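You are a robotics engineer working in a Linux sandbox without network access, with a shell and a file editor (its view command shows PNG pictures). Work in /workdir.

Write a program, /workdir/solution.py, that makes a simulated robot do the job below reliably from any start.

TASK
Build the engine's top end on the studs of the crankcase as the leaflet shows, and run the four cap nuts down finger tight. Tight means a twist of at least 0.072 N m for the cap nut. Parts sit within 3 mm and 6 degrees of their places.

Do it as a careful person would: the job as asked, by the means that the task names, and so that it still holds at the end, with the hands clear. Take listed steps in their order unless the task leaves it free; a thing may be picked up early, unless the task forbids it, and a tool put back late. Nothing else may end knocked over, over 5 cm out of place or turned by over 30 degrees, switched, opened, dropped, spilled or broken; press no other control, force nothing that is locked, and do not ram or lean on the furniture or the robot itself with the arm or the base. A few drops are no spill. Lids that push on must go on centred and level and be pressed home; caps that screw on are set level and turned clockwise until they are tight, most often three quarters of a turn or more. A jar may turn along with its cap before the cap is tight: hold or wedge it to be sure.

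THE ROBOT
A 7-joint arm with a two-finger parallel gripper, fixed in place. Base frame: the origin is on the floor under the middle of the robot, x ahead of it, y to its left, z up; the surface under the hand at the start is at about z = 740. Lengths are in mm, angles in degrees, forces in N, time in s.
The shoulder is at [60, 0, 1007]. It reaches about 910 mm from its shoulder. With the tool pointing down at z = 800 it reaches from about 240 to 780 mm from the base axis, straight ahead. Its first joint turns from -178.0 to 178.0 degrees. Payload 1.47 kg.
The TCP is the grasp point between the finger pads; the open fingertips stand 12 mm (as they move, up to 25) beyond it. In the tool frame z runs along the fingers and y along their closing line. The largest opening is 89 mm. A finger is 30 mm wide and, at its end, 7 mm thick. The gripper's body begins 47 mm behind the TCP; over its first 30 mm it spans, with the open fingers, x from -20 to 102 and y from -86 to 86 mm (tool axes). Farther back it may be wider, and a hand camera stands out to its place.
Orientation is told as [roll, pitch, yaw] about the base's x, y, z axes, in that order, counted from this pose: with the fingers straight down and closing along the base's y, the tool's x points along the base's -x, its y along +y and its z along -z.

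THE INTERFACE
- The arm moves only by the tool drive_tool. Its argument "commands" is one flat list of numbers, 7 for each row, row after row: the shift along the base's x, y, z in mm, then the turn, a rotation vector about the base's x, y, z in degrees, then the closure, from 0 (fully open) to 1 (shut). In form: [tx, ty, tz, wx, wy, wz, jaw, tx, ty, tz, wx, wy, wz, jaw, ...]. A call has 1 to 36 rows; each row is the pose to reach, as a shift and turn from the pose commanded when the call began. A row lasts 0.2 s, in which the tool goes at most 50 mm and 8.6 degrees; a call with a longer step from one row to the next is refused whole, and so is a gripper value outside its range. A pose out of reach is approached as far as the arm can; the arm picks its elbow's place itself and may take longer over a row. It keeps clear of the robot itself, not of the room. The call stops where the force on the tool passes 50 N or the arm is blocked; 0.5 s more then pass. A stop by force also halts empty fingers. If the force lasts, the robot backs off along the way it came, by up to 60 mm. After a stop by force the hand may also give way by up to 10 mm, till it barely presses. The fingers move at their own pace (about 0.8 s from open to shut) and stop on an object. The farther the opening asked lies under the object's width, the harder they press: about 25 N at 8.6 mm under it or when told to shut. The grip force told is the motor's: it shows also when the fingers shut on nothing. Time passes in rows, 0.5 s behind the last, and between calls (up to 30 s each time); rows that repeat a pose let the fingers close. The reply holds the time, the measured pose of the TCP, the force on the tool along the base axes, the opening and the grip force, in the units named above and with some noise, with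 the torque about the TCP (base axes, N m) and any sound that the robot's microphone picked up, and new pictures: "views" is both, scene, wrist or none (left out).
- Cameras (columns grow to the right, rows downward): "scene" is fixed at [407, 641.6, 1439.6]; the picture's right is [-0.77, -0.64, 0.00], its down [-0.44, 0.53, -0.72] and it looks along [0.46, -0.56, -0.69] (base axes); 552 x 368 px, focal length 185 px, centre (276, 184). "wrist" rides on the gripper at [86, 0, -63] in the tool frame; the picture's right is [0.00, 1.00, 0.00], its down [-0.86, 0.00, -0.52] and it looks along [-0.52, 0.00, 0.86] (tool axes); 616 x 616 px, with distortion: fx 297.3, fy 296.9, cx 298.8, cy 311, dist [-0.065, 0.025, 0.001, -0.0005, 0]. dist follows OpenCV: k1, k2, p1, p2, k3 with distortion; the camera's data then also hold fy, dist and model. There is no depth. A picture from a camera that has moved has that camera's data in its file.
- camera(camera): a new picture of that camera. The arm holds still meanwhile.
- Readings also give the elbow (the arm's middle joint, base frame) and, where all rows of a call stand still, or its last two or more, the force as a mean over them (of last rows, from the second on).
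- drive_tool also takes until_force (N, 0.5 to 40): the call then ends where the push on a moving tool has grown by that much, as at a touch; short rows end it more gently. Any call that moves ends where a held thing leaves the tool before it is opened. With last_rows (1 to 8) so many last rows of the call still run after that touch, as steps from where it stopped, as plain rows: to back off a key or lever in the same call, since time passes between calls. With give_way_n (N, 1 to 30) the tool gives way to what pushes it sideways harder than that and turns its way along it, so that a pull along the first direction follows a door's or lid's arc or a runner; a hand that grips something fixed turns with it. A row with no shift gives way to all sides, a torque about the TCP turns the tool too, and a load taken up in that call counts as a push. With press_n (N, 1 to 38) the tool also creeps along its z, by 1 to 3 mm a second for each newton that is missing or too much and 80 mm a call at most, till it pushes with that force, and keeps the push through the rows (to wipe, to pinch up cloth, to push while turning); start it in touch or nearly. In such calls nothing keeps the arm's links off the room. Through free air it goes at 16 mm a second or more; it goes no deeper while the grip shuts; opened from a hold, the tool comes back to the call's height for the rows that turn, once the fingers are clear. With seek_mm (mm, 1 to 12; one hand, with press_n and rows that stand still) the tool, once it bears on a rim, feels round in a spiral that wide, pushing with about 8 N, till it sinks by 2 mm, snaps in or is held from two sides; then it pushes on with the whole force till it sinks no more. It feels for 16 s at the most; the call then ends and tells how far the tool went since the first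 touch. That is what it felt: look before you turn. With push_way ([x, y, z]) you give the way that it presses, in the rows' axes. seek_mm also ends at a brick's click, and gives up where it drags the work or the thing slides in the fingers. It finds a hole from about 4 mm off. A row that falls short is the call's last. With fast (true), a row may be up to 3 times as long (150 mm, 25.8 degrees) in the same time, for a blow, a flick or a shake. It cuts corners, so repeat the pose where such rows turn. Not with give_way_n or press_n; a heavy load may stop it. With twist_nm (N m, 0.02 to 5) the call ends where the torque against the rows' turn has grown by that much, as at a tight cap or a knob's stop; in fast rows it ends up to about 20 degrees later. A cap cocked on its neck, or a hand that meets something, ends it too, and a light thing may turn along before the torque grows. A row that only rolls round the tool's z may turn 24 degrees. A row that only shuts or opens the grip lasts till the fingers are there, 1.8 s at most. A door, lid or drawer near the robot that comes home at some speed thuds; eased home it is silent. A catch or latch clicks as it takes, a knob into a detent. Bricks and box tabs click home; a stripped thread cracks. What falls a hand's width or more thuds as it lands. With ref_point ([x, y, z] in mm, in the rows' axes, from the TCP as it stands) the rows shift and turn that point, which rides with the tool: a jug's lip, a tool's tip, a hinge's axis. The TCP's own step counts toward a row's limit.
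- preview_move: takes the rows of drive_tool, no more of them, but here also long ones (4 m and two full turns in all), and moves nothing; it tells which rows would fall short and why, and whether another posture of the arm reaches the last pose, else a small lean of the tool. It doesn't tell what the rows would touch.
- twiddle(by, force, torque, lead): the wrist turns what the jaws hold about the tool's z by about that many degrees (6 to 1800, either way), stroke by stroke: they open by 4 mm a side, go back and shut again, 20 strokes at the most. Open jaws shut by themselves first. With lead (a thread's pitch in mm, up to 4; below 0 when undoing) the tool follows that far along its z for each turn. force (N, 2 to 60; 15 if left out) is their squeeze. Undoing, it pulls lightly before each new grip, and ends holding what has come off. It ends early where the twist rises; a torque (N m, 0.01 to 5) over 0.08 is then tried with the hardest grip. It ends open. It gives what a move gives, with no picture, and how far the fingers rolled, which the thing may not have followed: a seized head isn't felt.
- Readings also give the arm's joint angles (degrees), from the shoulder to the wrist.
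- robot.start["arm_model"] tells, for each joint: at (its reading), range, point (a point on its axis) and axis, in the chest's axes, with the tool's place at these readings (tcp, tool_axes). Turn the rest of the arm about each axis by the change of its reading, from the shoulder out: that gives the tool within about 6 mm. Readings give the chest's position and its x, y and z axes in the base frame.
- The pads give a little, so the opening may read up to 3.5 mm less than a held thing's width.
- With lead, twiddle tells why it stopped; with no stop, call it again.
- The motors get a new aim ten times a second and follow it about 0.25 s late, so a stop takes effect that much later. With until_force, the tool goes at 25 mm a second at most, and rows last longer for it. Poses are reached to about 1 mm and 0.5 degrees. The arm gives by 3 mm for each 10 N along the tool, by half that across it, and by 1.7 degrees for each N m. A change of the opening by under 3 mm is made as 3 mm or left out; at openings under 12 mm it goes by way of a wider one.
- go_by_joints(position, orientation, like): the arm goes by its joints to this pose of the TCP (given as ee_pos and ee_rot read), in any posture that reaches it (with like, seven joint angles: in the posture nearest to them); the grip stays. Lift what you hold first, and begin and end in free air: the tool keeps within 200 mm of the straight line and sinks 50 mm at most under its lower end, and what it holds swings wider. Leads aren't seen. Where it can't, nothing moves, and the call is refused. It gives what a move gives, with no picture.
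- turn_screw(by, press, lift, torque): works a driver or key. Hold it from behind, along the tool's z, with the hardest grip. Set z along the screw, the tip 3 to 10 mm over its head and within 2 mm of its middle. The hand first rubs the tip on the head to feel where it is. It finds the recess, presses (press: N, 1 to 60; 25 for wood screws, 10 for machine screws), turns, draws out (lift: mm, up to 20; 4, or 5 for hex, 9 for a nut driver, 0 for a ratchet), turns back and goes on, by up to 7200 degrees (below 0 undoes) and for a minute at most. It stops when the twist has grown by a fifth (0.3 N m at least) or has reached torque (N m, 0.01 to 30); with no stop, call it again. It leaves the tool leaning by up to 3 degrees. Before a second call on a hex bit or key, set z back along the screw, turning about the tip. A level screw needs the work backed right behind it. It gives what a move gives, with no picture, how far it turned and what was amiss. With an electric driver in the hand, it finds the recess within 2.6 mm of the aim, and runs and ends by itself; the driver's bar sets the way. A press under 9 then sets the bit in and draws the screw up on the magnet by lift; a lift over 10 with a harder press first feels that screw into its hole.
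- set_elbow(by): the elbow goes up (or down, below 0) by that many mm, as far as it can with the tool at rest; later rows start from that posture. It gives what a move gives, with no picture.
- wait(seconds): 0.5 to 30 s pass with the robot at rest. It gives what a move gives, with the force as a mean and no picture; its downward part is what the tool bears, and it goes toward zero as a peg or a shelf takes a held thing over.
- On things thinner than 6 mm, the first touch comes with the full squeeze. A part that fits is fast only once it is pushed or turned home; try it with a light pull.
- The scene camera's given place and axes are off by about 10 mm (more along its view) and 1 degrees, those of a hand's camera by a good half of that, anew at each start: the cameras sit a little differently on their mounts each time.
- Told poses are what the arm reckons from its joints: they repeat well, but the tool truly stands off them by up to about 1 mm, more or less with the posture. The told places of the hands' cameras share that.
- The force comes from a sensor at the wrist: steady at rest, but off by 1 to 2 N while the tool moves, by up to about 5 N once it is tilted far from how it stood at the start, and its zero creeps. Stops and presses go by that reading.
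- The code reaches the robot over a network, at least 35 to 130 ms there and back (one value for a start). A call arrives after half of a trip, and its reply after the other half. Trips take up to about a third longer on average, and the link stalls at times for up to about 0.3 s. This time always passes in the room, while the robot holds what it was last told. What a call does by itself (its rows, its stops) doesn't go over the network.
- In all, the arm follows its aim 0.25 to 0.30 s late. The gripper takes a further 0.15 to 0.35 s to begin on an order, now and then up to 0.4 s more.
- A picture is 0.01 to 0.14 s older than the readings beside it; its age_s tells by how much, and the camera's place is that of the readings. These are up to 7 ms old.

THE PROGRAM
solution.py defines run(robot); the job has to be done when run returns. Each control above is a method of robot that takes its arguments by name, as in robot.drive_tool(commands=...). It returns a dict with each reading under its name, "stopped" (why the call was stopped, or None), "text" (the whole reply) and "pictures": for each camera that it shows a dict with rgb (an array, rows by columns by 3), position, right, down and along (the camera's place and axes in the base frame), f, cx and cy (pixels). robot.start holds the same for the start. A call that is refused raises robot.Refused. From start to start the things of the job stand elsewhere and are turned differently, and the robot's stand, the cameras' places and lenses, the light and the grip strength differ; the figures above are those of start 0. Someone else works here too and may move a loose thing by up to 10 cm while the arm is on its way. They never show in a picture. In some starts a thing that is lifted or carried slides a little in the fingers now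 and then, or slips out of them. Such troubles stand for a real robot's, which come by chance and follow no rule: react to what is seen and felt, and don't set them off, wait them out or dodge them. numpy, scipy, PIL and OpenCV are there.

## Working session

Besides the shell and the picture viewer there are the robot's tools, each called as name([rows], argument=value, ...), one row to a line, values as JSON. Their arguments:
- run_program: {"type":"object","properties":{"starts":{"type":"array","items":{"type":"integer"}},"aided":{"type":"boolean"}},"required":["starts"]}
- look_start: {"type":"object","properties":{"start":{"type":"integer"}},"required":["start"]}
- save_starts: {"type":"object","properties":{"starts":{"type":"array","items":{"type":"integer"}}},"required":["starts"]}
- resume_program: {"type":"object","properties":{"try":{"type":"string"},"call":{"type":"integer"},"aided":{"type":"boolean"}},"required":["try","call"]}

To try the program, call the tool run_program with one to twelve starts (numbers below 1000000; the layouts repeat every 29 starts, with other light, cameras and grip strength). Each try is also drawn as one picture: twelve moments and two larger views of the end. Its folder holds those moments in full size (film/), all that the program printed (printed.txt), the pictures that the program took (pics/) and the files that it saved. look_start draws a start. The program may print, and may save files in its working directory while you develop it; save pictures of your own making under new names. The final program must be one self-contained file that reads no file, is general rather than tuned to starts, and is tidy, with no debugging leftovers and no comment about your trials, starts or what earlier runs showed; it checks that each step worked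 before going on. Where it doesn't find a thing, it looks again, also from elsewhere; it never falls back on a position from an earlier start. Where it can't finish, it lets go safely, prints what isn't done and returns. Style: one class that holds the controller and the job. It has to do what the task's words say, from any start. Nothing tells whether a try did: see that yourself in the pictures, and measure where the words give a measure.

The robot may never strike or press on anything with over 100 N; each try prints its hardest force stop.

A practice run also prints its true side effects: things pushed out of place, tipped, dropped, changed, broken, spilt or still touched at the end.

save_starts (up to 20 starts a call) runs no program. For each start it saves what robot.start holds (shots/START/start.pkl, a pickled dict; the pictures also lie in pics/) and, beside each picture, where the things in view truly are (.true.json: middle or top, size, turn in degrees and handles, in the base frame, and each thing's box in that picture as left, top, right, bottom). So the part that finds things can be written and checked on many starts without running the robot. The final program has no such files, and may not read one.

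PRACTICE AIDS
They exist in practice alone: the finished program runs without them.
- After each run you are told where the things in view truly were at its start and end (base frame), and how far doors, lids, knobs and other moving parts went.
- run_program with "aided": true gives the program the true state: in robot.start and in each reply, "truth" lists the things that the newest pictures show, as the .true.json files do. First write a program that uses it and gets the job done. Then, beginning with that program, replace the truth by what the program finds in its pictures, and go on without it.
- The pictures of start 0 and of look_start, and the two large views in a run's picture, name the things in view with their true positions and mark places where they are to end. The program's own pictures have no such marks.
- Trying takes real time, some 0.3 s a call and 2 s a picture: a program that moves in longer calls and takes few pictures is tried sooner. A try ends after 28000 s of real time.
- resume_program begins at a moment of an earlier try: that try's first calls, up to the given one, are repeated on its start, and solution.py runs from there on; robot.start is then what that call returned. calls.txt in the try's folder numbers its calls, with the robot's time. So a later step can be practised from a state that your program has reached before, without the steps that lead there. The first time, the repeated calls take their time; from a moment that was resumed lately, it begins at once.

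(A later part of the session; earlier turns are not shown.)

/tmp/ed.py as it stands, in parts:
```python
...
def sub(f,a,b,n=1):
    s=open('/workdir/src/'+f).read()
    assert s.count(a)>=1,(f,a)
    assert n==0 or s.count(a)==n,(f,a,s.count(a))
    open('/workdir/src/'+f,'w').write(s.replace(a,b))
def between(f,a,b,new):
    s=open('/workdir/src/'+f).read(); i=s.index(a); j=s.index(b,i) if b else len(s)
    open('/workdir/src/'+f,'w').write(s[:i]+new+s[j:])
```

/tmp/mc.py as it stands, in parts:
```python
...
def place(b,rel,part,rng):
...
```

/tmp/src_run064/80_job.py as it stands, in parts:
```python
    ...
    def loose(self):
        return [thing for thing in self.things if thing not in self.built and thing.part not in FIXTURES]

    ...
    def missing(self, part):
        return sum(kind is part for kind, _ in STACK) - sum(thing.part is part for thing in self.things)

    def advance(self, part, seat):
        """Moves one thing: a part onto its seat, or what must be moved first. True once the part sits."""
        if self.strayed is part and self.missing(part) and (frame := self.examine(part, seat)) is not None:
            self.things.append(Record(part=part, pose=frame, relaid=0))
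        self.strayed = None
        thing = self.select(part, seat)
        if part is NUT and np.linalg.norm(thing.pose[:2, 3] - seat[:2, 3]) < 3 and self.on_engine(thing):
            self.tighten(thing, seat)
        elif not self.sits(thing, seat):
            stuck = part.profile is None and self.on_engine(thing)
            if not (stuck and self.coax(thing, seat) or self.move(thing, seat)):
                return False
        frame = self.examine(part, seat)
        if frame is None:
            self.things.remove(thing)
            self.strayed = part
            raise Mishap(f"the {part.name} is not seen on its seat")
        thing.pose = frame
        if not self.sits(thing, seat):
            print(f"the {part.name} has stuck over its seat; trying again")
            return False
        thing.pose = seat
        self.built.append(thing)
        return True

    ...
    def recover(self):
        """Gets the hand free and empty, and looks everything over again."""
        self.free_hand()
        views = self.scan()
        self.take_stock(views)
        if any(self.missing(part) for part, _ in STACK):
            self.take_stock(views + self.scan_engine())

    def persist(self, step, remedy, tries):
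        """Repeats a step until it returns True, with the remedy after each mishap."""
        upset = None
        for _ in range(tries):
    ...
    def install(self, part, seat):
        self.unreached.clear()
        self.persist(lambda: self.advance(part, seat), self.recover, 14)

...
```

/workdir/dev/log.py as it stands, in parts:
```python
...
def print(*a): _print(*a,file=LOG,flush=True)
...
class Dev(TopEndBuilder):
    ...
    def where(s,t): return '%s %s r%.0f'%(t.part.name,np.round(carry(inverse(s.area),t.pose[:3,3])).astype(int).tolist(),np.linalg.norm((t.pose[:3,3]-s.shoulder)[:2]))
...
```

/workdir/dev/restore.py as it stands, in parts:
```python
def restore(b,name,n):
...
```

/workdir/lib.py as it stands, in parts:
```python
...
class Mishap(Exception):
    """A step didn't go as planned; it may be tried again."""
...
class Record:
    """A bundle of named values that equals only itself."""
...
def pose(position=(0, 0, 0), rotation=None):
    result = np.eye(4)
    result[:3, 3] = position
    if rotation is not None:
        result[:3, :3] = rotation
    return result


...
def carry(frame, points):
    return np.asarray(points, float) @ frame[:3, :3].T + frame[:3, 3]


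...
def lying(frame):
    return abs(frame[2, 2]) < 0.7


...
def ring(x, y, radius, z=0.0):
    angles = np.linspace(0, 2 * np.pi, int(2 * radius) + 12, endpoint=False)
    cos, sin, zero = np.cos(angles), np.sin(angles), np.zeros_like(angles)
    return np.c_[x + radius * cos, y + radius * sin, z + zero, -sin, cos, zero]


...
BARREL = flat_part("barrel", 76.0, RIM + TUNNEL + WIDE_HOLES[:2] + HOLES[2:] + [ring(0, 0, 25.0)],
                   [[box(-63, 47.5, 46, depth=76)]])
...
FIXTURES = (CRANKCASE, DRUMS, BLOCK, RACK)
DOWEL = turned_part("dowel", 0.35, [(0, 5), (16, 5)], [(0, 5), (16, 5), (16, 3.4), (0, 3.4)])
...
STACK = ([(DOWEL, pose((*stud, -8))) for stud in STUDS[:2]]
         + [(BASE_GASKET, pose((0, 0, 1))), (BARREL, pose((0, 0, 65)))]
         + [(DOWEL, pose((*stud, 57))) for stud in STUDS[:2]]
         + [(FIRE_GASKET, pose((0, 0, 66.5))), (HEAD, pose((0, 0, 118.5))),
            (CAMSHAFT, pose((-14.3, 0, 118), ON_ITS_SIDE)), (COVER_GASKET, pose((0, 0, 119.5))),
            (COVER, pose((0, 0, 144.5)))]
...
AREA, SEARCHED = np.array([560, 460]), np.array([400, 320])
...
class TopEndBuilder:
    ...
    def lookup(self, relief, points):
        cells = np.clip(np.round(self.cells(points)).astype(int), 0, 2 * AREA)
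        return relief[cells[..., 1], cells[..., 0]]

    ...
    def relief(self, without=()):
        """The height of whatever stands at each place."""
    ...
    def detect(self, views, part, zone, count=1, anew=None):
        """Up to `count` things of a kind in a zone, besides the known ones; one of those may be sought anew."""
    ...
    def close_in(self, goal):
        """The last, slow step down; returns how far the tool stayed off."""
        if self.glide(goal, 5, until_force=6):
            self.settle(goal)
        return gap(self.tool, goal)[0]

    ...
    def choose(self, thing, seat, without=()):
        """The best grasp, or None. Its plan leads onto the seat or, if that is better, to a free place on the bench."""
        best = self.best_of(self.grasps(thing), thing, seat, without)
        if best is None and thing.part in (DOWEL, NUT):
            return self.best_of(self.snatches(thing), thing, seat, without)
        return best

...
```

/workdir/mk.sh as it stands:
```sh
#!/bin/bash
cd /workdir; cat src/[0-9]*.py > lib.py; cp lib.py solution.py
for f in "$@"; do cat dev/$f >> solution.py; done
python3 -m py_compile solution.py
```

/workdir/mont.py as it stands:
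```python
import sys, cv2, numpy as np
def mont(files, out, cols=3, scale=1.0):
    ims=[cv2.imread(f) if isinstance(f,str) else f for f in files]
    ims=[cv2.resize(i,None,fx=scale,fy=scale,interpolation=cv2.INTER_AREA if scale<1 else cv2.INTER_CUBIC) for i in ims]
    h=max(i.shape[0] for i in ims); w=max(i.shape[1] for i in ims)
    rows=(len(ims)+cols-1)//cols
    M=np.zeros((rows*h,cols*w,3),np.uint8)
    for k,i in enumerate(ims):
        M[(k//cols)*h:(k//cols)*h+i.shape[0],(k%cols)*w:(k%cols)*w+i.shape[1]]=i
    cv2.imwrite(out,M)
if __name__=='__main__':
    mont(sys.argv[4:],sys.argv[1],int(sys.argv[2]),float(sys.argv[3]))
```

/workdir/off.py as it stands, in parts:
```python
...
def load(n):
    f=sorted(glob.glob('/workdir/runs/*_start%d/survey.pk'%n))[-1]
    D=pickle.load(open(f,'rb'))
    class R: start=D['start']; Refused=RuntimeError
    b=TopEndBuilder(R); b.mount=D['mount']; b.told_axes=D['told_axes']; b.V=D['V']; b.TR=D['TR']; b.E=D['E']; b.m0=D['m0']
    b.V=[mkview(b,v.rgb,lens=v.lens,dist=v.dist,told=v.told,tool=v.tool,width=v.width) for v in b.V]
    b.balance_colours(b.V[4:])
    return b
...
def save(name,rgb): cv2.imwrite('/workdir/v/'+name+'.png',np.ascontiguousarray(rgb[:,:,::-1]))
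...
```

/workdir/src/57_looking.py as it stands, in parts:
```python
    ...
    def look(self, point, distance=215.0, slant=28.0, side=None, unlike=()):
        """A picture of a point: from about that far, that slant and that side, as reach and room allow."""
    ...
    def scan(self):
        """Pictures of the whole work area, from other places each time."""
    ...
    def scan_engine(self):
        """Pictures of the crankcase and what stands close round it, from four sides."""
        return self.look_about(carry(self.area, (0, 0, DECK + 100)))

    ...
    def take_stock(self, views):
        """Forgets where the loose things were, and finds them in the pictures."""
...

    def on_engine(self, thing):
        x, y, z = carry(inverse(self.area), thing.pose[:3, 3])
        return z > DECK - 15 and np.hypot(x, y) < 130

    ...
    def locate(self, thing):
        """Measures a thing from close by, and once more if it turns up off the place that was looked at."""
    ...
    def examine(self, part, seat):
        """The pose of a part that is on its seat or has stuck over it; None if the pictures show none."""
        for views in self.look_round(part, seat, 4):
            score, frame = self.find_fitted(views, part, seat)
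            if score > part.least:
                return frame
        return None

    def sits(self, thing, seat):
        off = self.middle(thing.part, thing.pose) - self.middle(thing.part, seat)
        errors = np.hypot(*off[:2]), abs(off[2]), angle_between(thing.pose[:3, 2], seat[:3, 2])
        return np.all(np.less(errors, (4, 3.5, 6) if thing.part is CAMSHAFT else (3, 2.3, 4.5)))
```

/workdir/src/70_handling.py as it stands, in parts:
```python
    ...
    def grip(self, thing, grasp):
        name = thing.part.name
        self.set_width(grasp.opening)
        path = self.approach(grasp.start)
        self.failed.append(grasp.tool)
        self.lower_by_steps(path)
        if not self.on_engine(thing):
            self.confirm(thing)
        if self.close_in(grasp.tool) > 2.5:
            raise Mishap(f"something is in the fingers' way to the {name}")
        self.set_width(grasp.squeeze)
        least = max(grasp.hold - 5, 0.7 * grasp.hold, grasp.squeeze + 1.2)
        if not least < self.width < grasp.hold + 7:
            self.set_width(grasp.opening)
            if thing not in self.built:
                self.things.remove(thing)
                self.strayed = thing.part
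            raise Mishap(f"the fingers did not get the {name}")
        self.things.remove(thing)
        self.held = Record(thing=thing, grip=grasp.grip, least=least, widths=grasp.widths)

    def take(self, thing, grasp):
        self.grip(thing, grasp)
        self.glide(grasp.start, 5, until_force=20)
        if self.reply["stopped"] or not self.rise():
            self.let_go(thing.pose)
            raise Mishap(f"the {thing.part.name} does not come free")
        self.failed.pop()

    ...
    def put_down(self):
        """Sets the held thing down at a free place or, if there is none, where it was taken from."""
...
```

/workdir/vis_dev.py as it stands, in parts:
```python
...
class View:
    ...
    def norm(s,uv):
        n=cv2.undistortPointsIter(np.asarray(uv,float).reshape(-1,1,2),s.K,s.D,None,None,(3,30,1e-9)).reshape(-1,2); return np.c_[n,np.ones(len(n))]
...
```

```bash
cd /workdir && ls runs/064_start286; for d in runs/0[456]*_start*; do if [ -f $d/log.txt ] && grep -q "^Stopped" $d/log.txt; then echo $d $(grep "^Stopped" $d/log.txt | cut -c1-100); fi; done
```

```text
calls.txt
film
film.png
ground.pk
log.txt
meta.pk
moves.txt
pics
printed.txt
solution.py
runs/041_start59 Stopped: the cap nut does not come free. Not fitted: cap nut.
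runs/041_start69 Stopped: the fingers did not get the dowel. Not fitted: dowel, base gasket, barrel, dowel, dowel, fi
runs/041_start73 Stopped: the fingers did not get the dowel. Not fitted: dowel, fire ring gasket, head, camshaft, cov
runs/041_start76 Stopped: there is no place to look from. Not fitted: dowel, fire ring gasket, head, camshaft, cover
runs/041_start77 Stopped: the barrel can't be got at. Not fitted: barrel, dowel, dowel, fire ring gasket, head, camsh
runs/042_start106 Stopped: there is no clear way for the arm. Not fitted: dowel, fire ring gasket, head, camshaft, cov
runs/042_start90 Stopped: the part does not come to sit. Not fitted: barrel, dowel, dowel, fire ring gasket, head, ca
runs/042_start98 Stopped: no cap nut is in sight. Not fitted: cap nut.
runs/044_start125 Stopped: the cover gasket can't be got at. Not fitted: cover gasket, cover, cap nut, cap nut, cap nu
runs/044_start133 Stopped: no barrel is in sight. Not fitted: barrel, dowel, dowel, fire ring gasket, head, camshaft,
runs/050_start156 Stopped: the camshaft can't be got at. Not fitted: camshaft, cover gasket, cover, cap nut, cap nut,
runs/050_start21 Stopped: the cover gasket does not go onto the studs. Not fitted: cover gasket, cover, cap nut, cap
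runs/050_start26 Stopped: the fingertips do not find the top of the cap nut. Not fitted: cap nut.
runs/050_start27 Stopped: the cap nut can't be got at. Not fitted: cap nut.
runs/054_start172 Stopped: the cap nut can't be got at. Not fitted: cap nut.
runs/054_start185 Stopped: the arm did not get where it was sent: stopped in row 3: the arm was blocked (arm near the
runs/054_start193 Stopped: the arm did not get where it was sent: it fell short. Not fitted: cap nut, cap nut.
runs/060_start219 Stopped: the barrel can't be got at. Not fitted: barrel, dowel, dowel, fire ring gasket, head, camsh
runs/062_start241 Stopped: no barrel is in sight. Not fitted: barrel, dowel, dowel, fire ring gasket, head, camshaft,
runs/064_start270 Stopped: the part does not come to sit. Not fitted: barrel, dowel, dowel, fire ring gasket, head, ca
runs/064_start286 Stopped: no cap nut is in sight. Not fitted: cap nut.
```

```bash
cd /workdir && cat src/50_finding.py
```

```text
    # ------------------------------------------------------------------ finding things

    def showing(self, views, point, relief, most=4):
        """The views that show a point best."""
        over = np.r_[point[:2], max(point[2] + 8, self.lookup(relief, point))]
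        good = [view for view in views if self.rectify(view, point[None])[1][0]
                and self.in_sight(relief, view.eye[:3, 3], over)]
        return sorted(good, key=lambda view: np.linalg.norm(view.eye[:3, 3] - point))[:most]

    def zone_grid(self, zone, level, step):
        return self.lattice(shifted(zone.frame, level * UP), *zone.half, step)

    def blend_views(self, views, grid, relief, measure):
        """The mean of a measure of the views' shades over a grid; the steeper a view, the more it counts."""
        total, count, coarse = 0, 1e-3, grid[::4, ::4]
        for view in views:
            shades, seen = self.rectify(view, grid)
            eye = view.eye[:3, 3]
            weight = unit(eye - coarse)[..., 2] ** 6 * (0.02 + self.in_sight(relief, eye, coarse))
            weight = cv2.resize(weight, seen.shape[::-1]) * cv2.erode(seen.astype(np.uint8), disc(3))
            total, count = total + weight * measure(shades), count + weight
        return total / count

    def spot_flat(self, views, zone, relief, part):
        """Looks for the lines of a part's top face among the edges seen at that height."""
        def directions(image):
            doubled = np.sum((cv2.Sobel(image, -1, 1, 0) + 1j * cv2.Sobel(image, -1, 0, 1)) ** 2, -1)
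            return doubled / (np.abs(doubled) + 8)

        grid = self.zone_grid(zone, part.height + (RACK.height if part.tint else 0), 2)
        field = self.blend_views(views, grid, relief, directions)
        field = cv2.GaussianBlur(field.real, (0, 0), 0.7) + 1j * cv2.GaussianBlur(field.imag, (0, 0), 0.7)
        size = [fft.next_fast_len(length + 80) for length in field.shape]
        spectrum = fft.fft2(field.astype(np.complex64), size)
        points, tangents = part.lines[:, 0] + 1j * part.lines[:, 1], part.lines[:, 3] + 1j * part.lines[:, 4]
        best, yaws = np.zeros(field.shape), np.zeros(field.shape)
        for yaw in np.arange(0, 360, 240 / np.abs(points).max()):
            turn = np.exp(1j * np.radians(yaw))
            pattern, cells = np.zeros(size, np.complex64), np.round(points * turn / 2)
            np.add.at(pattern, (cells.imag.astype(int), cells.real.astype(int)), -(tangents * turn) ** 2 / len(points))
            score = fft.ifft2(spectrum * fft.fft2(pattern).conj()).real[:len(field), :field.shape[1]]
            yaws[score > best] = yaw
            best = np.maximum(best, score)
        return [(best[top], pose(grid[top], zone.frame[:3, :3]) @ flat(0, 0, 0, yaws[top]))
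                for top in peaks(best, 8, 0.08)[:5]]

    def spot_patches(self, views, zone, relief, part):
        """Looks for small patches of a part's metal; the guesses have it on its side."""
        guesses, grids = [], [self.zone_grid(zone, level, 2) for level in ((7, 19) if part is NUT else (5, 15))]
        if part is NUT and self.built:
            grids.append(grids[0] + (self.lookup(relief, grids[0]) - self.bench)[..., None] * UP)
        for grid in grids:
            metal = self.blend_views(views, grid, relief, METALS[part]) * self.open_to(part, relief, grid)
            score = cv2.GaussianBlur(metal, (0, 0), 1.5) - 2 * cv2.GaussianBlur(metal, (0, 0), 7)
            guesses += [(score[top], pose(grid[top], ON_ITS_SIDE) @ pose(-part.height / 2 * UP))
                        for top in peaks(score, 5, 0.1)]
        return guesses

    def open_to(self, part, relief, points):
        """Where metal that is seen may be the part's: many of the known things are as grey as a dowel."""
        return (part is not DOWEL) | (self.lookup(relief, points) < points[..., 2] - 1.3)

    def spot_bores(self, views, zone, relief, part):
        """Looks for a bright rim round a dark bore, a dowel's height over whatever can bear it."""
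        def rims(shades):
            light = light_of(shades)
            around = np.sort([np.roll(light, step, (0, 1)) for step in np.int32(ring(0, 0, 4.2)[::2, :2].round())], 0)
            return np.clip(around[1] - cv2.blur(light, (3, 3)), 0, 0.6)

        guesses = []
        for level in (0, 8, 12.5):
            grid = self.zone_grid(zone, level + part.height, 1)
            bears = np.abs(self.lookup(relief, grid) - self.bench - level) < 3
            score = self.blend_views(views, grid, relief, rims) * cv2.dilate(bears.astype(np.uint8), disc(2))
            guesses += [(score[top], pose(grid[top] - part.height * UP)) for top in peaks(score, 6, 0.06)]
        return guesses

    def spot_bands(self, views, zone, relief, part):
        """Looks for the camshaft's four bright bands and its black sprocket."""
        spots = [[(x, y, 0) for x in part.profile[:, 0].reshape(-1, 2).mean(1)] for y in (-5, 0, 5)]
        guesses = []
        for level in (23, 33):
            grid = self.zone_grid(zone, level, 1.5)
            light = cv2.blur(self.blend_views(views, grid, relief, light_of), (2, 2))
            best, yaws = np.zeros(light.shape), np.zeros(light.shape)
            for yaw in range(0, 360, 6):
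                steps = np.int32(np.round(carry(flat(0, 0, 0, yaw), spots) / 1.5))
                score = self.banding(np.mean([[np.roll(light, -step[1::-1], (0, 1)) for step in row]
                                              for row in steps], 0))
                yaws[score > best] = yaw
                best = np.maximum(best, score)
            best *= self.lookup(relief, grid) < self.bench + 20
            guesses += [(best[top], pose(grid[top] - 8 * UP, zone.frame[:3, :3] @ spin((0, 0, yaws[top])) @ ON_ITS_SIDE))
                        for top in peaks(best, 8, 0.05)]
        return guesses

    @staticmethod
    def banding(levels):
        """How much the camshaft's bands stand out, from the light on each of its nine sections."""
        bands, gaps = levels[2::2], levels[1::2]
        steps = np.minimum(bands - gaps, np.concatenate([bands[:-1] - gaps[1:], bands[-1:] - gaps[-1:]]))
        return np.minimum(0.5 * (bands.min(0) - levels[0]), steps.min(0) + steps.mean(0))

    def light(self, view, points):
        return light_of(self.rectify(view, points)[0])

    def contrast(self, views, part, frame):
        """How clearly a dowel's bore or the camshaft's bands show."""
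        def light(view, points):
            return self.light(view, carry(frame, points))

        results = []
        for view in views:
            eye = carry(inverse(frame), view.eye[:3, 3])
            if part is DOWEL:
                rim, bore = (light(view, ring(0, 0, radius, DOWEL.height * (eye[2] > 0))[:, :3]) for radius in (4.2, 1))
                results.append(0.5 * (np.percentile(rim, 25) - bore.mean()))
            else:
                z, radius = part.profile.reshape(-1, 2, 2).mean(1).T
                levels = np.array([light(view, np.c_[np.outer(radius, bearing(heading(eye) + turn)[:2]), z])
                                   for turn in range(-50, 51, 20)])
                results.append(self.banding(np.r_[np.sort(levels[:, 0])[1], levels[:, 1:].mean(0)]))
        return np.percentile(results, 70)

    def sheen(self, views, frame):
        """How much a bright streak along a dowel stands out from both its flanks."""
        streaks = []
        for view in views:
            side = heading(carry(inverse(frame), view.eye[:3, 3]))
            skin = [[5 * bearing(side + turn) + z * UP for z in range(4, 13, 2)] for turn in range(-75, 76, 15)]
            light = np.median(self.light(view, carry(frame, skin)), 1)
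            streaks.append(np.max(light - np.maximum(np.minimum.accumulate(light), np.minimum.accumulate(light[::-1])[::-1])))
        return np.mean(streaks)

    def gasket_tint(self, views, frame):
        """The colour of a gasket's two long sides."""
        spots = carry(frame, [(x, y, 0) for x in range(-14, 15, 4) for y in (-33, 33)])
        samples = [tint_of(shades)[seen] for shades, seen in (self.rectify(view, spots) for view in views)]
        return np.median(np.vstack(samples + [np.zeros((1, 2))]), 0)

    def lined(self, views, part, frame):
        """Whether a gasket's colour shows round its rim; the grey one is darker than the metal under it."""
        spots = carry(frame, RIM_BAND)
        shades = np.vstack([shades[seen] for shades, seen in (self.rectify(view, spots) for view in views)])
        alike = np.linalg.norm(tint_of(shades) - part.tint, axis=1) < 0.2
        return np.sum(alike & ((light_of(shades) < 4.5) | (part is not FIRE_GASKET))) > 0.4 * len(shades)

    def weigh(self, views, part, guess, relief):
        """A thing fitted near a guess; its score tells how well the pictures bear it out."""
        if part is NUT:
            return self.weigh_patch(views, part, guess, relief)
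        if part is DOWEL and lying(guess):
            thing = self.weigh_patch(views, part, guess, relief)
            thing.pose = self.fit_part(views, part, thing.pose, (1.5, 1.5, 1, 3, 3, 8), (3, 2, 2))[0]
            thing.score *= min(self.sheen(views, thing.pose) / 0.42, 1)
            return thing
        if part is DOWEL:
            frame, score = self.fit_part(views, part, guess, (2, 2, 0.7, 2, 2, 2), (3, 2, 2))
        elif part is CAMSHAFT:
            frame, score = self.fit_camshaft(views, guess, (3, 3, 4, 8, 8, 4))
        else:
            frame, score = self.fit_part(views, part, guess, (3, 3, 1.5, 1, 1, 4))
        if part.tint and np.linalg.norm(self.gasket_tint(views, frame) - part.tint) > 0.25:
            score = 0.0
        if part in CASTINGS and frame[2, 3] < self.bench + part.height - 6:
            score = 0.0
        if part.profile is not None:
            score *= np.clip(self.contrast(views, part, frame) / 0.25, 0, 1)
        return Record(part=part, pose=frame, score=score, relaid=0)

    def fit_camshaft(self, views, guess, slack):
        """The camshaft's bands look alike from both ends; its black sprocket tells which way round it lies."""
        def sprocket_shade(frame):
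            samples = (self.rectify(view, carry(frame, SPROCKET))[0].max(-1) for view in views)
            return np.prod([np.percentile(shades, 35) for shades in samples])

        frame, share = self.fit_part(views, CAMSHAFT, guess, slack)
        if sprocket_shade(frame @ END_FOR_END) < sprocket_shade(frame):
            return self.fit_part(views, CAMSHAFT, frame @ END_FOR_END, slack)
        return frame, share

    def weigh_patch(self, views, part, guess, relief):
        """Tries the ways a small part can rest round the guess's middle against its metal in the pictures."""
        middle = self.middle(part, guess)
        overlap = self.metal_overlap(views, part, middle, relief)
        supports = self.lookup(relief, middle + ring(0, 0, 4)[:, :3])

        def placed(tilt, values):
            return pose(middle + values[:3], spin((0, 0, 8 * values[3])) @ spin((0, tilt, 0))) @ pose(-part.height / 2 * UP)

        def tried(tilt, values, steps):
            def rate(trial):
                frame = placed(tilt, trial)
                aloft = np.abs(carry(frame, bulk(part))[:, 2].min() - supports).min()
                return overlap(frame) - 0.012 * (2.5 if tilt == NUT_LEANING else aloft)

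            return *climb(rate, values, np.eye(4)[:4 if tilt % 180 else 3], steps), tilt

        def turned(tilt):
            return max((tried(tilt, centred + (0, 0, 0, yaw / 8), (1,)) for yaw in range(0, 360, 45)), key=first)[1]

        uneven = np.ptp(self.lookup(relief, middle + ring(0, 0, 10)[:, :3])) > 3
        tilts = (NUT_LYING, 0, 180) + (NUT_LEANING,) * bool(uneven) if part is NUT else (90,)
        centred = tried(0, np.zeros(4), (3, 1.5))[1]
        starts = [(tilt, turned(tilt) if tilt % 180 else centred) for tilt in tilts]
        if part is NUT and self.on_stud(middle):
            starts = [(0, centred + (0, 0, lift, 0)) for lift in (0, 3, 6)]
        score, values, tilt = max((tried(*start, (1, 0.5, 0.5, 0.25)) for start in starts), key=first)
        return Record(part=part, pose=placed(tilt, values), score=score, relaid=0)

    def metal_overlap(self, views, part, middle, relief):
        """A function that tells how well a part at a pose covers the metal that is seen at it and close round it."""
        cloud, large = bulk(part), part in CASTINGS
        pieces = HULLS[part] if large else [cloud[cloud[:, 2] < 2], cloud[np.hypot(cloud[:, 0], cloud[:, 1]) < 7]]
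        level, grain = (self.bench, 2.8) if large else (middle[2], 0.5)
        patches = []
        for view in views:
            centre = self.project(view, middle)
            step = grain * view.lens[0, 0] / carry(inverse(view.eye), middle)[2]
            pixels = centre + step * np.moveaxis(np.mgrid[-36:37, -36:37][::-1], 0, -1)
            rays = self.sight_lines(view, pixels).reshape(*pixels.shape[:2], 3) @ view.eye[:3, :3].T
            points = view.eye[:3, 3] + rays * (level - view.eye[2, 3]) / rays[..., 2:]
            metal = METALS[part](self.shades(view, pixels)) * self.open_to(part, relief, points)
            if large:
                metal = cv2.morphologyEx(np.float32(metal), cv2.MORPH_OPEN, disc(1))
                metal = np.maximum(metal, ndimage.binary_erosion(ndimage.binary_fill_holes(metal > 0.5)))
            seen = self.unhidden(view, pixels) & (part is NUT or self.in_sight(relief, view.eye[:3, 3], points))
            patches.append((view, centre, step, metal, seen))

        def overlap(frame):
            shared, either = 0, 200 * large + 1e-6
            for view, centre, step, metal, seen in patches:
                shape = np.zeros(metal.shape, np.uint8)
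                for piece in pieces:
                    pixels = (self.project(view, carry(frame, piece)) - centre) / step + 36
                    cv2.fillConvexPoly(shape, cv2.convexHull(np.int32(16 * pixels + 0.5)), 255, cv2.LINE_AA, 4)
                near = seen * np.minimum(cv2.blur(shape, (29, 29)) / 40, 1)
                shared += np.sum(near * np.minimum(shape / 255, metal))
                either += np.sum(near * np.maximum(shape / 255, metal))
            return shared / either

        return overlap

    def find_fitted(self, views, part, seat):
        """The score and pose of a part that is on its seat or has stuck over it."""
        entry = self.entry_height(part, seat)
        if part is NUT:
            nut = self.weigh_patch(views, part, seat, np.full_like(self.ground, seat[2, 3]))
            return nut.score, nut.pose
        if part is DOWEL:
            frames = [shifted(seat, lift * UP) for lift in range(-2, 12)]
            return max(((self.rim_glint(views, frame), frame) for frame in frames), key=first)
        slack = (2, 2, 4, 5, 5, 3)
        if part is CAMSHAFT:
            fits = [self.fit_camshaft(views, shifted(seat, lift * UP), slack) for lift in (0, 6, 12)]
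        else:
            fits = [self.fit_part(views, part, shifted(seat, lift * UP), slack) for lift in np.arange(0, entry, 7)]
        return max(((share * (not part.tint or self.lined(views, part, frame)), frame) for frame, share in fits), key=first)

    def rim_glint(self, views, frame):
        """How clearly the bright rim of a dowel shows round a stud."""
        results = []
        for view in views:
            side = heading(carry(inverse(frame), view.eye[:3, 3]))
            arc = np.array([bearing(side + turn) for turn in range(-100, 101, 20)])
            rim, wall, stud = (self.light(view, carry(frame, radius * arc + (DOWEL.height + z) * UP))
                               for radius, z in ((4.3, -1), (5, -4.5), (3, 2.5)))
            results.append(5 * np.clip(rim - np.maximum(wall, stud), -0.1, 0.3).mean())
        return np.mean(results)

    def detect(self, views, part, zone, count=1, anew=None):
        """Up to `count` things of a kind in a zone, besides the known ones; one of those may be sought anew."""
        relief, found = self.relief([anew]), []
        spotters = {NUT: [self.spot_patches], DOWEL: [self.spot_bores, self.spot_patches], CAMSHAFT: [self.spot_bands]}
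        guesses = [sorted(spot(views, zone, relief, part), key=first, reverse=True)[:14]
                   for spot in spotters.get(part, [self.spot_flat])]
        for promise, guess in itertools.chain(*guesses):
            near = self.showing(views, self.middle(part, guess), relief)
            if len(near) > (part.profile is not None) and np.linalg.norm((guess[:3, 3] - self.shoulder)[:2]) < FARTHEST:
                thing = self.weigh(near, part, guess, relief)
                thing.score -= 0.15 * (len(near) == 1)
                doubts = sum(np.linalg.norm(place - self.middle(part, thing.pose)) < 10 for place in self.doubtful)
                doubts += 0.7 * (part is DOWEL and lying(guess))
                found.append((thing.score + promise / 2 - 0.3 * doubts, thing))
        chosen = []
        for _, thing in sorted(found, key=first, reverse=True):
            others = [self.middle(part, other.pose) for other in chosen + self.things
                      if other.part is part and other is not anew]
            apart = all(np.linalg.norm((self.middle(part, thing.pose) - other)[:2]) > 11 for other in others)
            if apart and thing.score > part.least:
                chosen.append(thing)
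        return chosen[:count]

    @staticmethod
    def middle(part, frame):
        return carry(frame, (0, 0, 0 if part.profile is None else part.profile[[0, -1], 0].mean()))
```

```bash
cd /workdir && cat > /tmp/e3.py <<'EOF'
import sys; sys.path.insert(0,'/tmp')
from ed import *
sub('70_handling.py','''        if self.close_in(grasp.tool) > 2.5:
            raise Mishap(f"something is in the fingers' way to the {name}")
''','''        if self.close_in(grasp.tool) > 2.5:
            self.failed.append(self.tool)
            raise Mishap(f"something is in the fingers' way to the {name}")
''')
sub('70_handling.py','self.failed.append(self.tool)','self.failed += [grasp.tool] * 2')
sub('57_looking.py','''    def on_engine(self, thing):''','''    def search_flanks(self, part, views):
        """Looks for a part farther along the bench, on both sides of the work area."""
        middle, half = (AREA[0] + SEARCHED[0]) / 2 - 10, (AREA[0] - SEARCHED[0]) / 2
        for x in (-middle, middle):
            zone, more = Record(frame=self.area @ pose((x, 0, 0)), half=(half, SEARCHED[1])), []
            for y in (-130, 0, 130):
                with contextlib.suppress(Mishap):
                    more.append(self.look(carry(zone.frame, (0, y, 0)), 300, 20, unlike=more[-1:]))
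            self.things += self.detect(views + more, part, zone, self.missing(part))

    def on_engine(self, thing):''')
sub('80_job.py','''            self.take_stock(views + self.scan_engine())
''','''            self.take_stock(views + self.scan_engine())
        needed = STACK[len(self.built)][0]
        if all(thing.part is not needed for thing in self.loose()):
            self.search_flanks(needed, views)
''')
EOF
python3 /tmp/e3.py; cat > dev/x2.py <<'EOF'
def run(robot):
    cv2.setNumThreads(1)
    b=Dev(robot); restore(b,'064_start270',296)
    seat=b.engine@STACK[3][1]
    t=next(t for t in b.things if t.part is BARREL)
    t.pose=b.examine(BARREL,seat)
    try:
        print(b.built, b.sits(t,seat))
        b.built=[x for x in b.built if x.part not in FIXTURES and x.part is not BARREL]
        b.install(BARREL,seat)
        print('DONE',len(b.built))
        b.overviews=b.scan()
        # put a dowel out on a flank, then let the search find it
        D=[x for x in b.loose() if x.part is DOWEL]
        for d in D:
            b.locate(d); g=b.choose(d,None); b.take(d,g)
            sites=[pose(carry(b.area,(x,y,0))) for x in (-470,470) for y in (-120,-60,0,60) if b.lookup(b.relief(),carry(b.area,(x,y,0))+ring(0,0,30)[:,:3]).max()<741 and b.lookup(b.bench_top,carry(b.area,(x,y,0))) and all(np.linalg.norm(o.pose[:3,3]-carry(b.area,(x,y,0)))>50 for o in b.things)]
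            b.sites=lambda t,S=sites:S
            b.put_down(); del b.sites
        b.recover(); print([b.where(x) for x in b.loose()])
        b.install(DOWEL,b.engine@STACK[4][1])
    except Exception: print(traceback.format_exc())
EOF
./mk.sh log.py restore.py x2.py
```

```text
(no output)
```

resume_program(try="064_start270", call=296)

```text
start 270: the program ran to its end; ended at 960 s after 189 calls; force stops 0; side effects: none; picture: runs/069_start270/film.png
truly, at the start (base frame, mm): new cylinder barrel middle [467.0, 164.0, 778.0], turned -134.0 degrees; new cylinder head middle [525.0, 410.0, 766.0], turned -41.0 degrees; finned cam cover middle [628.0, 323.0, 752.0], turned 24.0 degrees; base gasket middle [53.0, 549.0, 753.0], turned -45.0 degrees; fire ring gasket middle [132.0, 629.0, 753.0], turned -45.0 degrees; cover gasket middle [211.0, 709.0, 753.0], turned -45.0 degrees; hollow dowel middle [440.0, 359.0, 748.0], turned 71.0 degrees; hollow dowel middle [208.0, 538.0, 748.0], turned 47.0 degrees; hollow dowel middle [528.0, 279.0, 748.0], turned -167.0 degrees; new camshaft middle [339.0, 224.0, 755.0], turned -164.0 degrees; cap nut middle [208.0, 471.0, 748.0], turned -13.0 degrees
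truly, at the end (base frame, mm): new cylinder barrel middle [334.0, 487.0, 867.0], turned -45.0 degrees; new cylinder head middle [525.0, 410.0, 766.0], turned -41.0 degrees; finned cam cover middle [628.0, 323.0, 752.0], turned 24.0 degrees; fire ring gasket middle [132.0, 629.0, 753.0], turned -45.0 degrees; cover gasket middle [211.0, 709.0, 753.0], turned -45.0 degrees; hollow dowel middle [379.0, 480.0, 905.0], turned 112.0 degrees; new camshaft middle [339.0, 224.0, 755.0], turned -164.0 degrees; cap nut middle [143.0, 451.0, 760.0], turned 121.0 degrees; cap nut middle [208.0, 471.0, 748.0], turned -13.0 degrees; cap nut middle [90.0, 473.0, 748.0], turned 165.0 degrees; dowel block middle [228.0, 380.0, 749.0], turned -45.0 degrees; top end leaflet middle [743.0, 539.0, 873.0], turned -45.0 degrees; gasket rest middle [132.0, 629.0, 746.0], turned -45.0 degrees
truly, parts that move: brown mailer left inner wall turns from 90 (shut) to 0 (open) degrees: 0 at the start, 0 to 0 on the way, 0 at the end; brown mailer left wall top turns from 90 (shut) to 0 (open) degrees: 0 at the start, 0 to 0 on the way, 0 at the end; brown mailer left outer wall turns from 90 (shut) to 0 (open) degrees: -0 at the start, -0 to -0 on the way, -0 at the end; brown mailer left lid wing turns from 90 (shut) to 0 (open) degrees: 0 at the start, 0 to 0 on the way, 0 at the end; brown mailer left back ear turns from 90 (shut) to 0 (open) degrees: 0 at the start, 0 to 0 on the way, 0 at the end; brown mailer left front ear turns from 90 (shut) to 0 (open) degrees: -0 at the start, -0 to -0 on the way, -0 at the end
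```

```bash
cd /workdir; cut -c1-170 runs/069_start270/log.txt
```

```text
 602   fitted 0.90 [-0.7 -1.2  4.9] tilt 1.6
 602   examined False 
[<<run_path>.Record object at 0x7fe99431b650>, <<run_path>.Record object at 0x7fe99431b710>, <<run_path>.Record object at 0x7fe99431b950>] False
 602 == barrel #7 real 13
 638   fitted 0.91 [0.1 0.2 0. ] tilt 0.1
 638   examined True 
DONE 4
 708   locate dowel [-166, 26, 0] r627 moved 0.3 
 708   take dowel lean -0 roll 0 open 23 cost 7.4 PARK 
 719   confirm 0.69 [-0.   0.4 -0.1] 
 729   held w10.0
 753   parked dowel [470, 60, 0] r699
 779   locate dowel [150, -17, 0] r523 moved 0.7 
 779   take dowel lean -0 roll 0 open 23 cost 7.0 PARK 
 792   confirm 0.84 [-0.6  0.1 -0.2] 
 801   held w9.6
 816   parked dowel [150, -17, 0] r523
 878 stock bk0.90 rk0.81 hd0.99 cr0.88 ft0.88 ct0.95 ct0.67 ct0.89 ct0.89 ct0.85 ct0.85 dl0.71 dl0.47
['head [187, 78, 52] r622', 'cover [320, 93, 25] r666', 'fire ring gasket [-247, -23, 13] r626', 'cover gasket [-242, 89, 12] r719', 'camshaft [167, -184, 13] r359', 'cap
 878 == dowel #148 real 295
 908   locate dowel [151, -17, 0] r523 moved 0.5 
 908   take dowel lean -0 roll 0 open 23 cost 0.7 seat 
 918   confirm 0.78 [-0.5 -0.2 -0.1] 
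 928   held w9.6
 933   inspect [0. 0. 0.] [0. 0. 0.] 
 945   lowered to +0.2 [1.  0.3 0. ]
 960   fitted 1.08 [ 0.  0. -1.] tilt 0.0
 960   examined True 
```

```bash
cd /workdir && cat > /tmp/e4.py <<'EOF'
import sys; sys.path.insert(0,'/tmp')
from ed import *
between('57_looking.py','''    def search_flanks(self, part, views):''','''    def on_engine(self, thing):''','''    def search_flanks(self, part, views):
        """Looks for a part farther along the bench, on both sides of the work area."""
        middle, half = (AREA[0] + SEARCHED[0]) / 2 - 10, (AREA[0] - SEARCHED[0]) / 2
        for x in (-middle, middle):
            zone, more = Record(frame=self.area @ pose((x, 0, 0)), half=(half, SEARCHED[1])), []
            for y in (-130, 0, 130):
                with contextlib.suppress(Mishap):
                    more.append(self.look(carry(zone.frame, (0, y, 0)), 300, 20, unlike=more[-1:]))
            yield from (thing for thing in self.detect(views + more, part, zone) if not self.doubts(thing))

''')
sub('80_job.py','''        if all(thing.part is not needed for thing in self.loose()):
            self.search_flanks(needed, views)
''','''        known = [thing for thing in self.loose() if thing.part is needed]
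        if all(map(self.doubts, known)):
            found = max(self.search_flanks(needed, views), key=lambda thing: thing.score, default=None)
            if found and all(found.score > thing.score for thing in known):
                self.things = [thing for thing in self.things if thing not in known] + [found]
''')
sub('50_finding.py','''                doubts = sum(np.linalg.norm(place - self.middle(part, thing.pose)) < 10 for place in self.doubtful)
                doubts += 0.7 * (part is DOWEL and lying(guess))
''','''                doubts = self.doubts(thing) + 0.7 * (part is DOWEL and lying(guess))
''')
sub('50_finding.py','''    @staticmethod
    def middle(part, frame):''','''    def doubts(self, thing):
        """How often a thing could not be found or reached at its place."""
        return sum(np.linalg.norm(place - self.middle(thing.part, thing.pose)) < 10 for place in self.doubtful)

    @staticmethod
    def middle(part, frame):''')
EOF
python3 /tmp/e4.py; grep -n "score" src/52_toppled.py src/80_job.py; cat > dev/x2.py <<'EOF'
def run(robot):
    cv2.setNumThreads(1)
    b=Dev(robot); restore(b,'069_start270',100000)
    try:
        b.built=[x for x in b.built if x.part not in FIXTURES]
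        d=[x for x in b.things if x.part is DOWEL and x not in b.built and b.on_engine(x)]
        b.built+=d
        print(len(b.built),[x.part.name for x in b.built])
        b.overviews=b.scan()
        b.recover(); print([b.where(x) for x in b.loose() if x.part is DOWEL])
        b.install(DOWEL,b.engine@STACK[5][1])
    except Exception: print(traceback.format_exc())
EOF
sed -i 's/b.balance_colours(\[b.expose(cv2.imread(f)\[:,:,::-1\]) for f in sorted(__import__(.glob.).glob(.\/workdir\/runs\/%s\/pics\/\*_wrist.png.%name))\[4:12\]\])/&/' dev/restore.py; ./mk.sh log.py restore.py x2.py; tail -3 runs/069_start270/calls.txt
```

```text
src/52_toppled.py:14:                found += [Record(part=part, pose=frame, score=score, relaid=0) for score, frame in fits if score > 0.62]
src/52_toppled.py:15:        return sorted(found, key=lambda thing: -thing.score)[:count]
src/52_toppled.py:37:        return [(score, placed(rotation, values)) for score, values, rotation in fits]
src/52_toppled.py:39:    def face_up(self, views, part, score, frame):
src/52_toppled.py:40:        """Amends a silhouette's score and pose by the lines of the top face, in the views that would show them."""
src/52_toppled.py:43:            return score, frame
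src/52_toppled.py:45:        return score + 0.1 * (share - 0.7), fitted if share > 0.6 else frame
src/80_job.py:123:            found = max(self.search_flanks(needed, views), key=lambda thing: thing.score, default=None)
src/80_job.py:124:            if found and all(found.score > thing.score for thing in known):
483 958.0 s drive_tool
484 958.8 s drive_tool
485 959.6 s drive_tool
```

```bash
cd /workdir && python3 - <<'EOF'
import sys; sys.path.insert(0,'/tmp')
from ed import *
sub('80_job.py','Record(part=part, pose=frame, relaid=0)','Record(part=part, pose=frame, score=1.0, relaid=0)')
EOF
./mk.sh log.py restore.py x2.py
```

```text
(no output)
```

resume_program(try="069_start270", call=485)

```text
start 270: the program ran to its end; ended at 960 s after 1 calls; force stops 0; side effects: none; picture: runs/070_start270/film.png
truly, at the start (base frame, mm): new cylinder barrel middle [467.0, 164.0, 778.0], turned -134.0 degrees; new cylinder head middle [525.0, 410.0, 766.0], turned -41.0 degrees; finned cam cover middle [628.0, 323.0, 752.0], turned 24.0 degrees; base gasket middle [53.0, 549.0, 753.0], turned -45.0 degrees; fire ring gasket middle [132.0, 629.0, 753.0], turned -45.0 degrees; cover gasket middle [211.0, 709.0, 753.0], turned -45.0 degrees; hollow dowel middle [440.0, 359.0, 748.0], turned 71.0 degrees; hollow dowel middle [208.0, 538.0, 748.0], turned 47.0 degrees; hollow dowel middle [528.0, 279.0, 748.0], turned -167.0 degrees; new camshaft middle [339.0, 224.0, 755.0], turned -164.0 degrees; cap nut middle [208.0, 471.0, 748.0], turned -13.0 degrees
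truly, at the end (base frame, mm): new cylinder barrel middle [334.0, 487.0, 867.0], turned -45.0 degrees; new cylinder head middle [525.0, 410.0, 766.0], turned -41.0 degrees; finned cam cover middle [628.0, 323.0, 752.0], turned 24.0 degrees; fire ring gasket middle [132.0, 629.0, 753.0], turned -45.0 degrees; cover gasket middle [211.0, 709.0, 753.0], turned -45.0 degrees; hollow dowel middle [379.0, 480.0, 905.0], turned 112.0 degrees; new camshaft middle [339.0, 224.0, 755.0], turned -164.0 degrees; cap nut middle [143.0, 451.0, 760.0], turned 121.0 degrees; cap nut middle [208.0, 471.0, 748.0], turned -13.0 degrees; cap nut middle [90.0, 473.0, 748.0], turned 165.0 degrees; dowel block middle [228.0, 380.0, 749.0], turned -45.0 degrees; top end leaflet middle [743.0, 539.0, 873.0], turned -45.0 degrees; gasket rest middle [132.0, 629.0, 746.0], turned -45.0 degrees
truly, parts that move: brown mailer left inner wall turns from 90 (shut) to 0 (open) degrees: 0 at the start, 0 to 0 on the way, 0 at the end; brown mailer left wall top turns from 90 (shut) to 0 (open) degrees: 0 at the start, 0 to 0 on the way, 0 at the end; brown mailer left outer wall turns from 90 (shut) to 0 (open) degrees: -0 at the start, -0 to -0 on the way, -0 at the end; brown mailer left lid wing turns from 90 (shut) to 0 (open) degrees: 0 at the start, 0 to 0 on the way, 0 at the end; brown mailer left back ear turns from 90 (shut) to 0 (open) degrees: 0 at the start, 0 to 0 on the way, 0 at the end; brown mailer left front ear turns from 90 (shut) to 0 (open) degrees: -0 at the start, -0 to -0 on the way, -0 at the end
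```

```bash
cd /workdir; cut -c1-170 runs/070_start270/log.txt
```

```text
5 ['dowel', 'dowel', 'base gasket', 'barrel', 'dowel']
Traceback (most recent call last):
  File "solution.py", line 2538, in run
    b.overviews=b.scan()
                ~~~~~~^^
  File "solution.py", line 2459, in scan
    s.tag='scan'; return super().scan()
                         ~~~~~~~~~~~~^^
  File "solution.py", line 1396, in scan
    views.append(self.look(point, 385, 8, side))
                 ~~~~~~~~~^^^^^^^^^^^^^^^^^^^^^
  File "solution.py", line 1343, in look
    self.travel(tool)
    ~~~~~~~~~~~^^^^^^
  File "solution.py", line 1259, in travel
    up, across, down = self.route(goal)
                       ~~~~~~~~~~^^^^^^
  File "solution.py", line 1253, in route
    raise Mishap("there is no clear way for the arm")
<run_path>.Mishap: there is no clear way for the arm
```

```bash
cd /workdir && cat > p1.py <<'EOF'
from off import *
for name in ('064_start270','069_start270'):
    D=pickle.load(open('runs/%s/meta.pk'%name,'rb'))
    g,t=pickle.load(open('runs/%s/ground.pk'%name,'rb'))
    im=np.uint8(np.clip(g-740,0,255))[::-1]
    save(name,np.dstack([im,im,t[::-1]*80]))
    print(D['start']['ee_pos'], D['start']['arm_model']['at'], D['start']['joint angles'])
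save('a',np.hstack([cv2.imread('v/%s.png'%n)[::2,::2,::-1] for n in ('064_start270','069_start270')]))
EOF
python3 p1.py; rm p1.py
```

```text
[347.2, 106.6, 1152.7] [70.05, -38.01, -29.88, 113.27, -18.17, 100.3, -137.71] [70.0, -38.0, -29.9, 113.3, -18.2, 100.3, -137.7]
[279.7, 544.2, 974.1] [70.05, -38.01, -29.88, 113.27, -18.17, 100.3, -137.71] [89.8, 64.6, -9.6, 32.2, -42.8, 119.6, 117.3]
```

```bash
cd /workdir && sed -i "s|^    try:|    b.arm=TopEndBuilder(Record(start=pickle.load(open('/workdir/runs/064_start270/meta.pk','rb'))['start'])).arm\n    try:|" dev/x2.py && ./mk.sh log.py restore.py x2.py
```

```text
(no output)
```

resume_program(try="069_start270", call=485)

```text
start 270: the program ran to its end; ended at 2693 s after 658 calls; force stops 0; side effects: none; picture: runs/071_start270/film.png
truly, at the start (base frame, mm): new cylinder barrel middle [467.0, 164.0, 778.0], turned -134.0 degrees; new cylinder head middle [525.0, 410.0, 766.0], turned -41.0 degrees; finned cam cover middle [628.0, 323.0, 752.0], turned 24.0 degrees; base gasket middle [53.0, 549.0, 753.0], turned -45.0 degrees; fire ring gasket middle [132.0, 629.0, 753.0], turned -45.0 degrees; cover gasket middle [211.0, 709.0, 753.0], turned -45.0 degrees; hollow dowel middle [440.0, 359.0, 748.0], turned 71.0 degrees; hollow dowel middle [208.0, 538.0, 748.0], turned 47.0 degrees; hollow dowel middle [528.0, 279.0, 748.0], turned -167.0 degrees; new camshaft middle [339.0, 224.0, 755.0], turned -164.0 degrees; cap nut middle [208.0, 471.0, 748.0], turned -13.0 degrees
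truly, at the end (base frame, mm): new cylinder barrel middle [334.0, 487.0, 867.0], turned -45.0 degrees; new cylinder head middle [525.0, 410.0, 766.0], turned -41.0 degrees; finned cam cover middle [628.0, 323.0, 752.0], turned 24.0 degrees; fire ring gasket middle [132.0, 629.0, 753.0], turned -45.0 degrees; cover gasket middle [211.0, 709.0, 753.0], turned -45.0 degrees; new camshaft middle [339.0, 224.0, 755.0], turned -164.0 degrees; top end leaflet middle [762.0, 568.0, 873.0], turned -41.0 degrees; chain link box middle [707.0, 248.0, 748.0], turned -51.0 degrees; dowel block middle [228.0, 380.0, 749.0], turned -45.0 degrees; piston ring box middle [640.0, 180.0, 748.0], turned -41.0 degrees
truly, parts that move: brown mailer left inner wall turns from 90 (shut) to 0 (open) degrees: 0 at the start, 0 to 0 on the way, 0 at the end; brown mailer left wall top turns from 90 (shut) to 0 (open) degrees: 0 at the start, 0 to 0 on the way, 0 at the end; brown mailer left outer wall turns from 90 (shut) to 0 (open) degrees: -0 at the start, -0 to -0 on the way, -0 at the end; brown mailer left lid wing turns from 90 (shut) to 0 (open) degrees: 0 at the start, 0 to 0 on the way, 0 at the end; brown mailer left back ear turns from 90 (shut) to 0 (open) degrees: 0 at the start, 0 to 0 on the way, 0 at the end; brown mailer left front ear turns from 90 (shut) to 0 (open) degrees: -0 at the start, -0 to -0 on the way, -0 at the end; brown mailer tuck flap turns from 90 (shut) to 0 (open) degrees: -0 at the start, -0 to -0 on the way, -0 at the end; brown mailer lid turns from 90 (shut) to 0 (open) degrees: -0 at the start, -0 to -0 on the way, -0 at the end
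```

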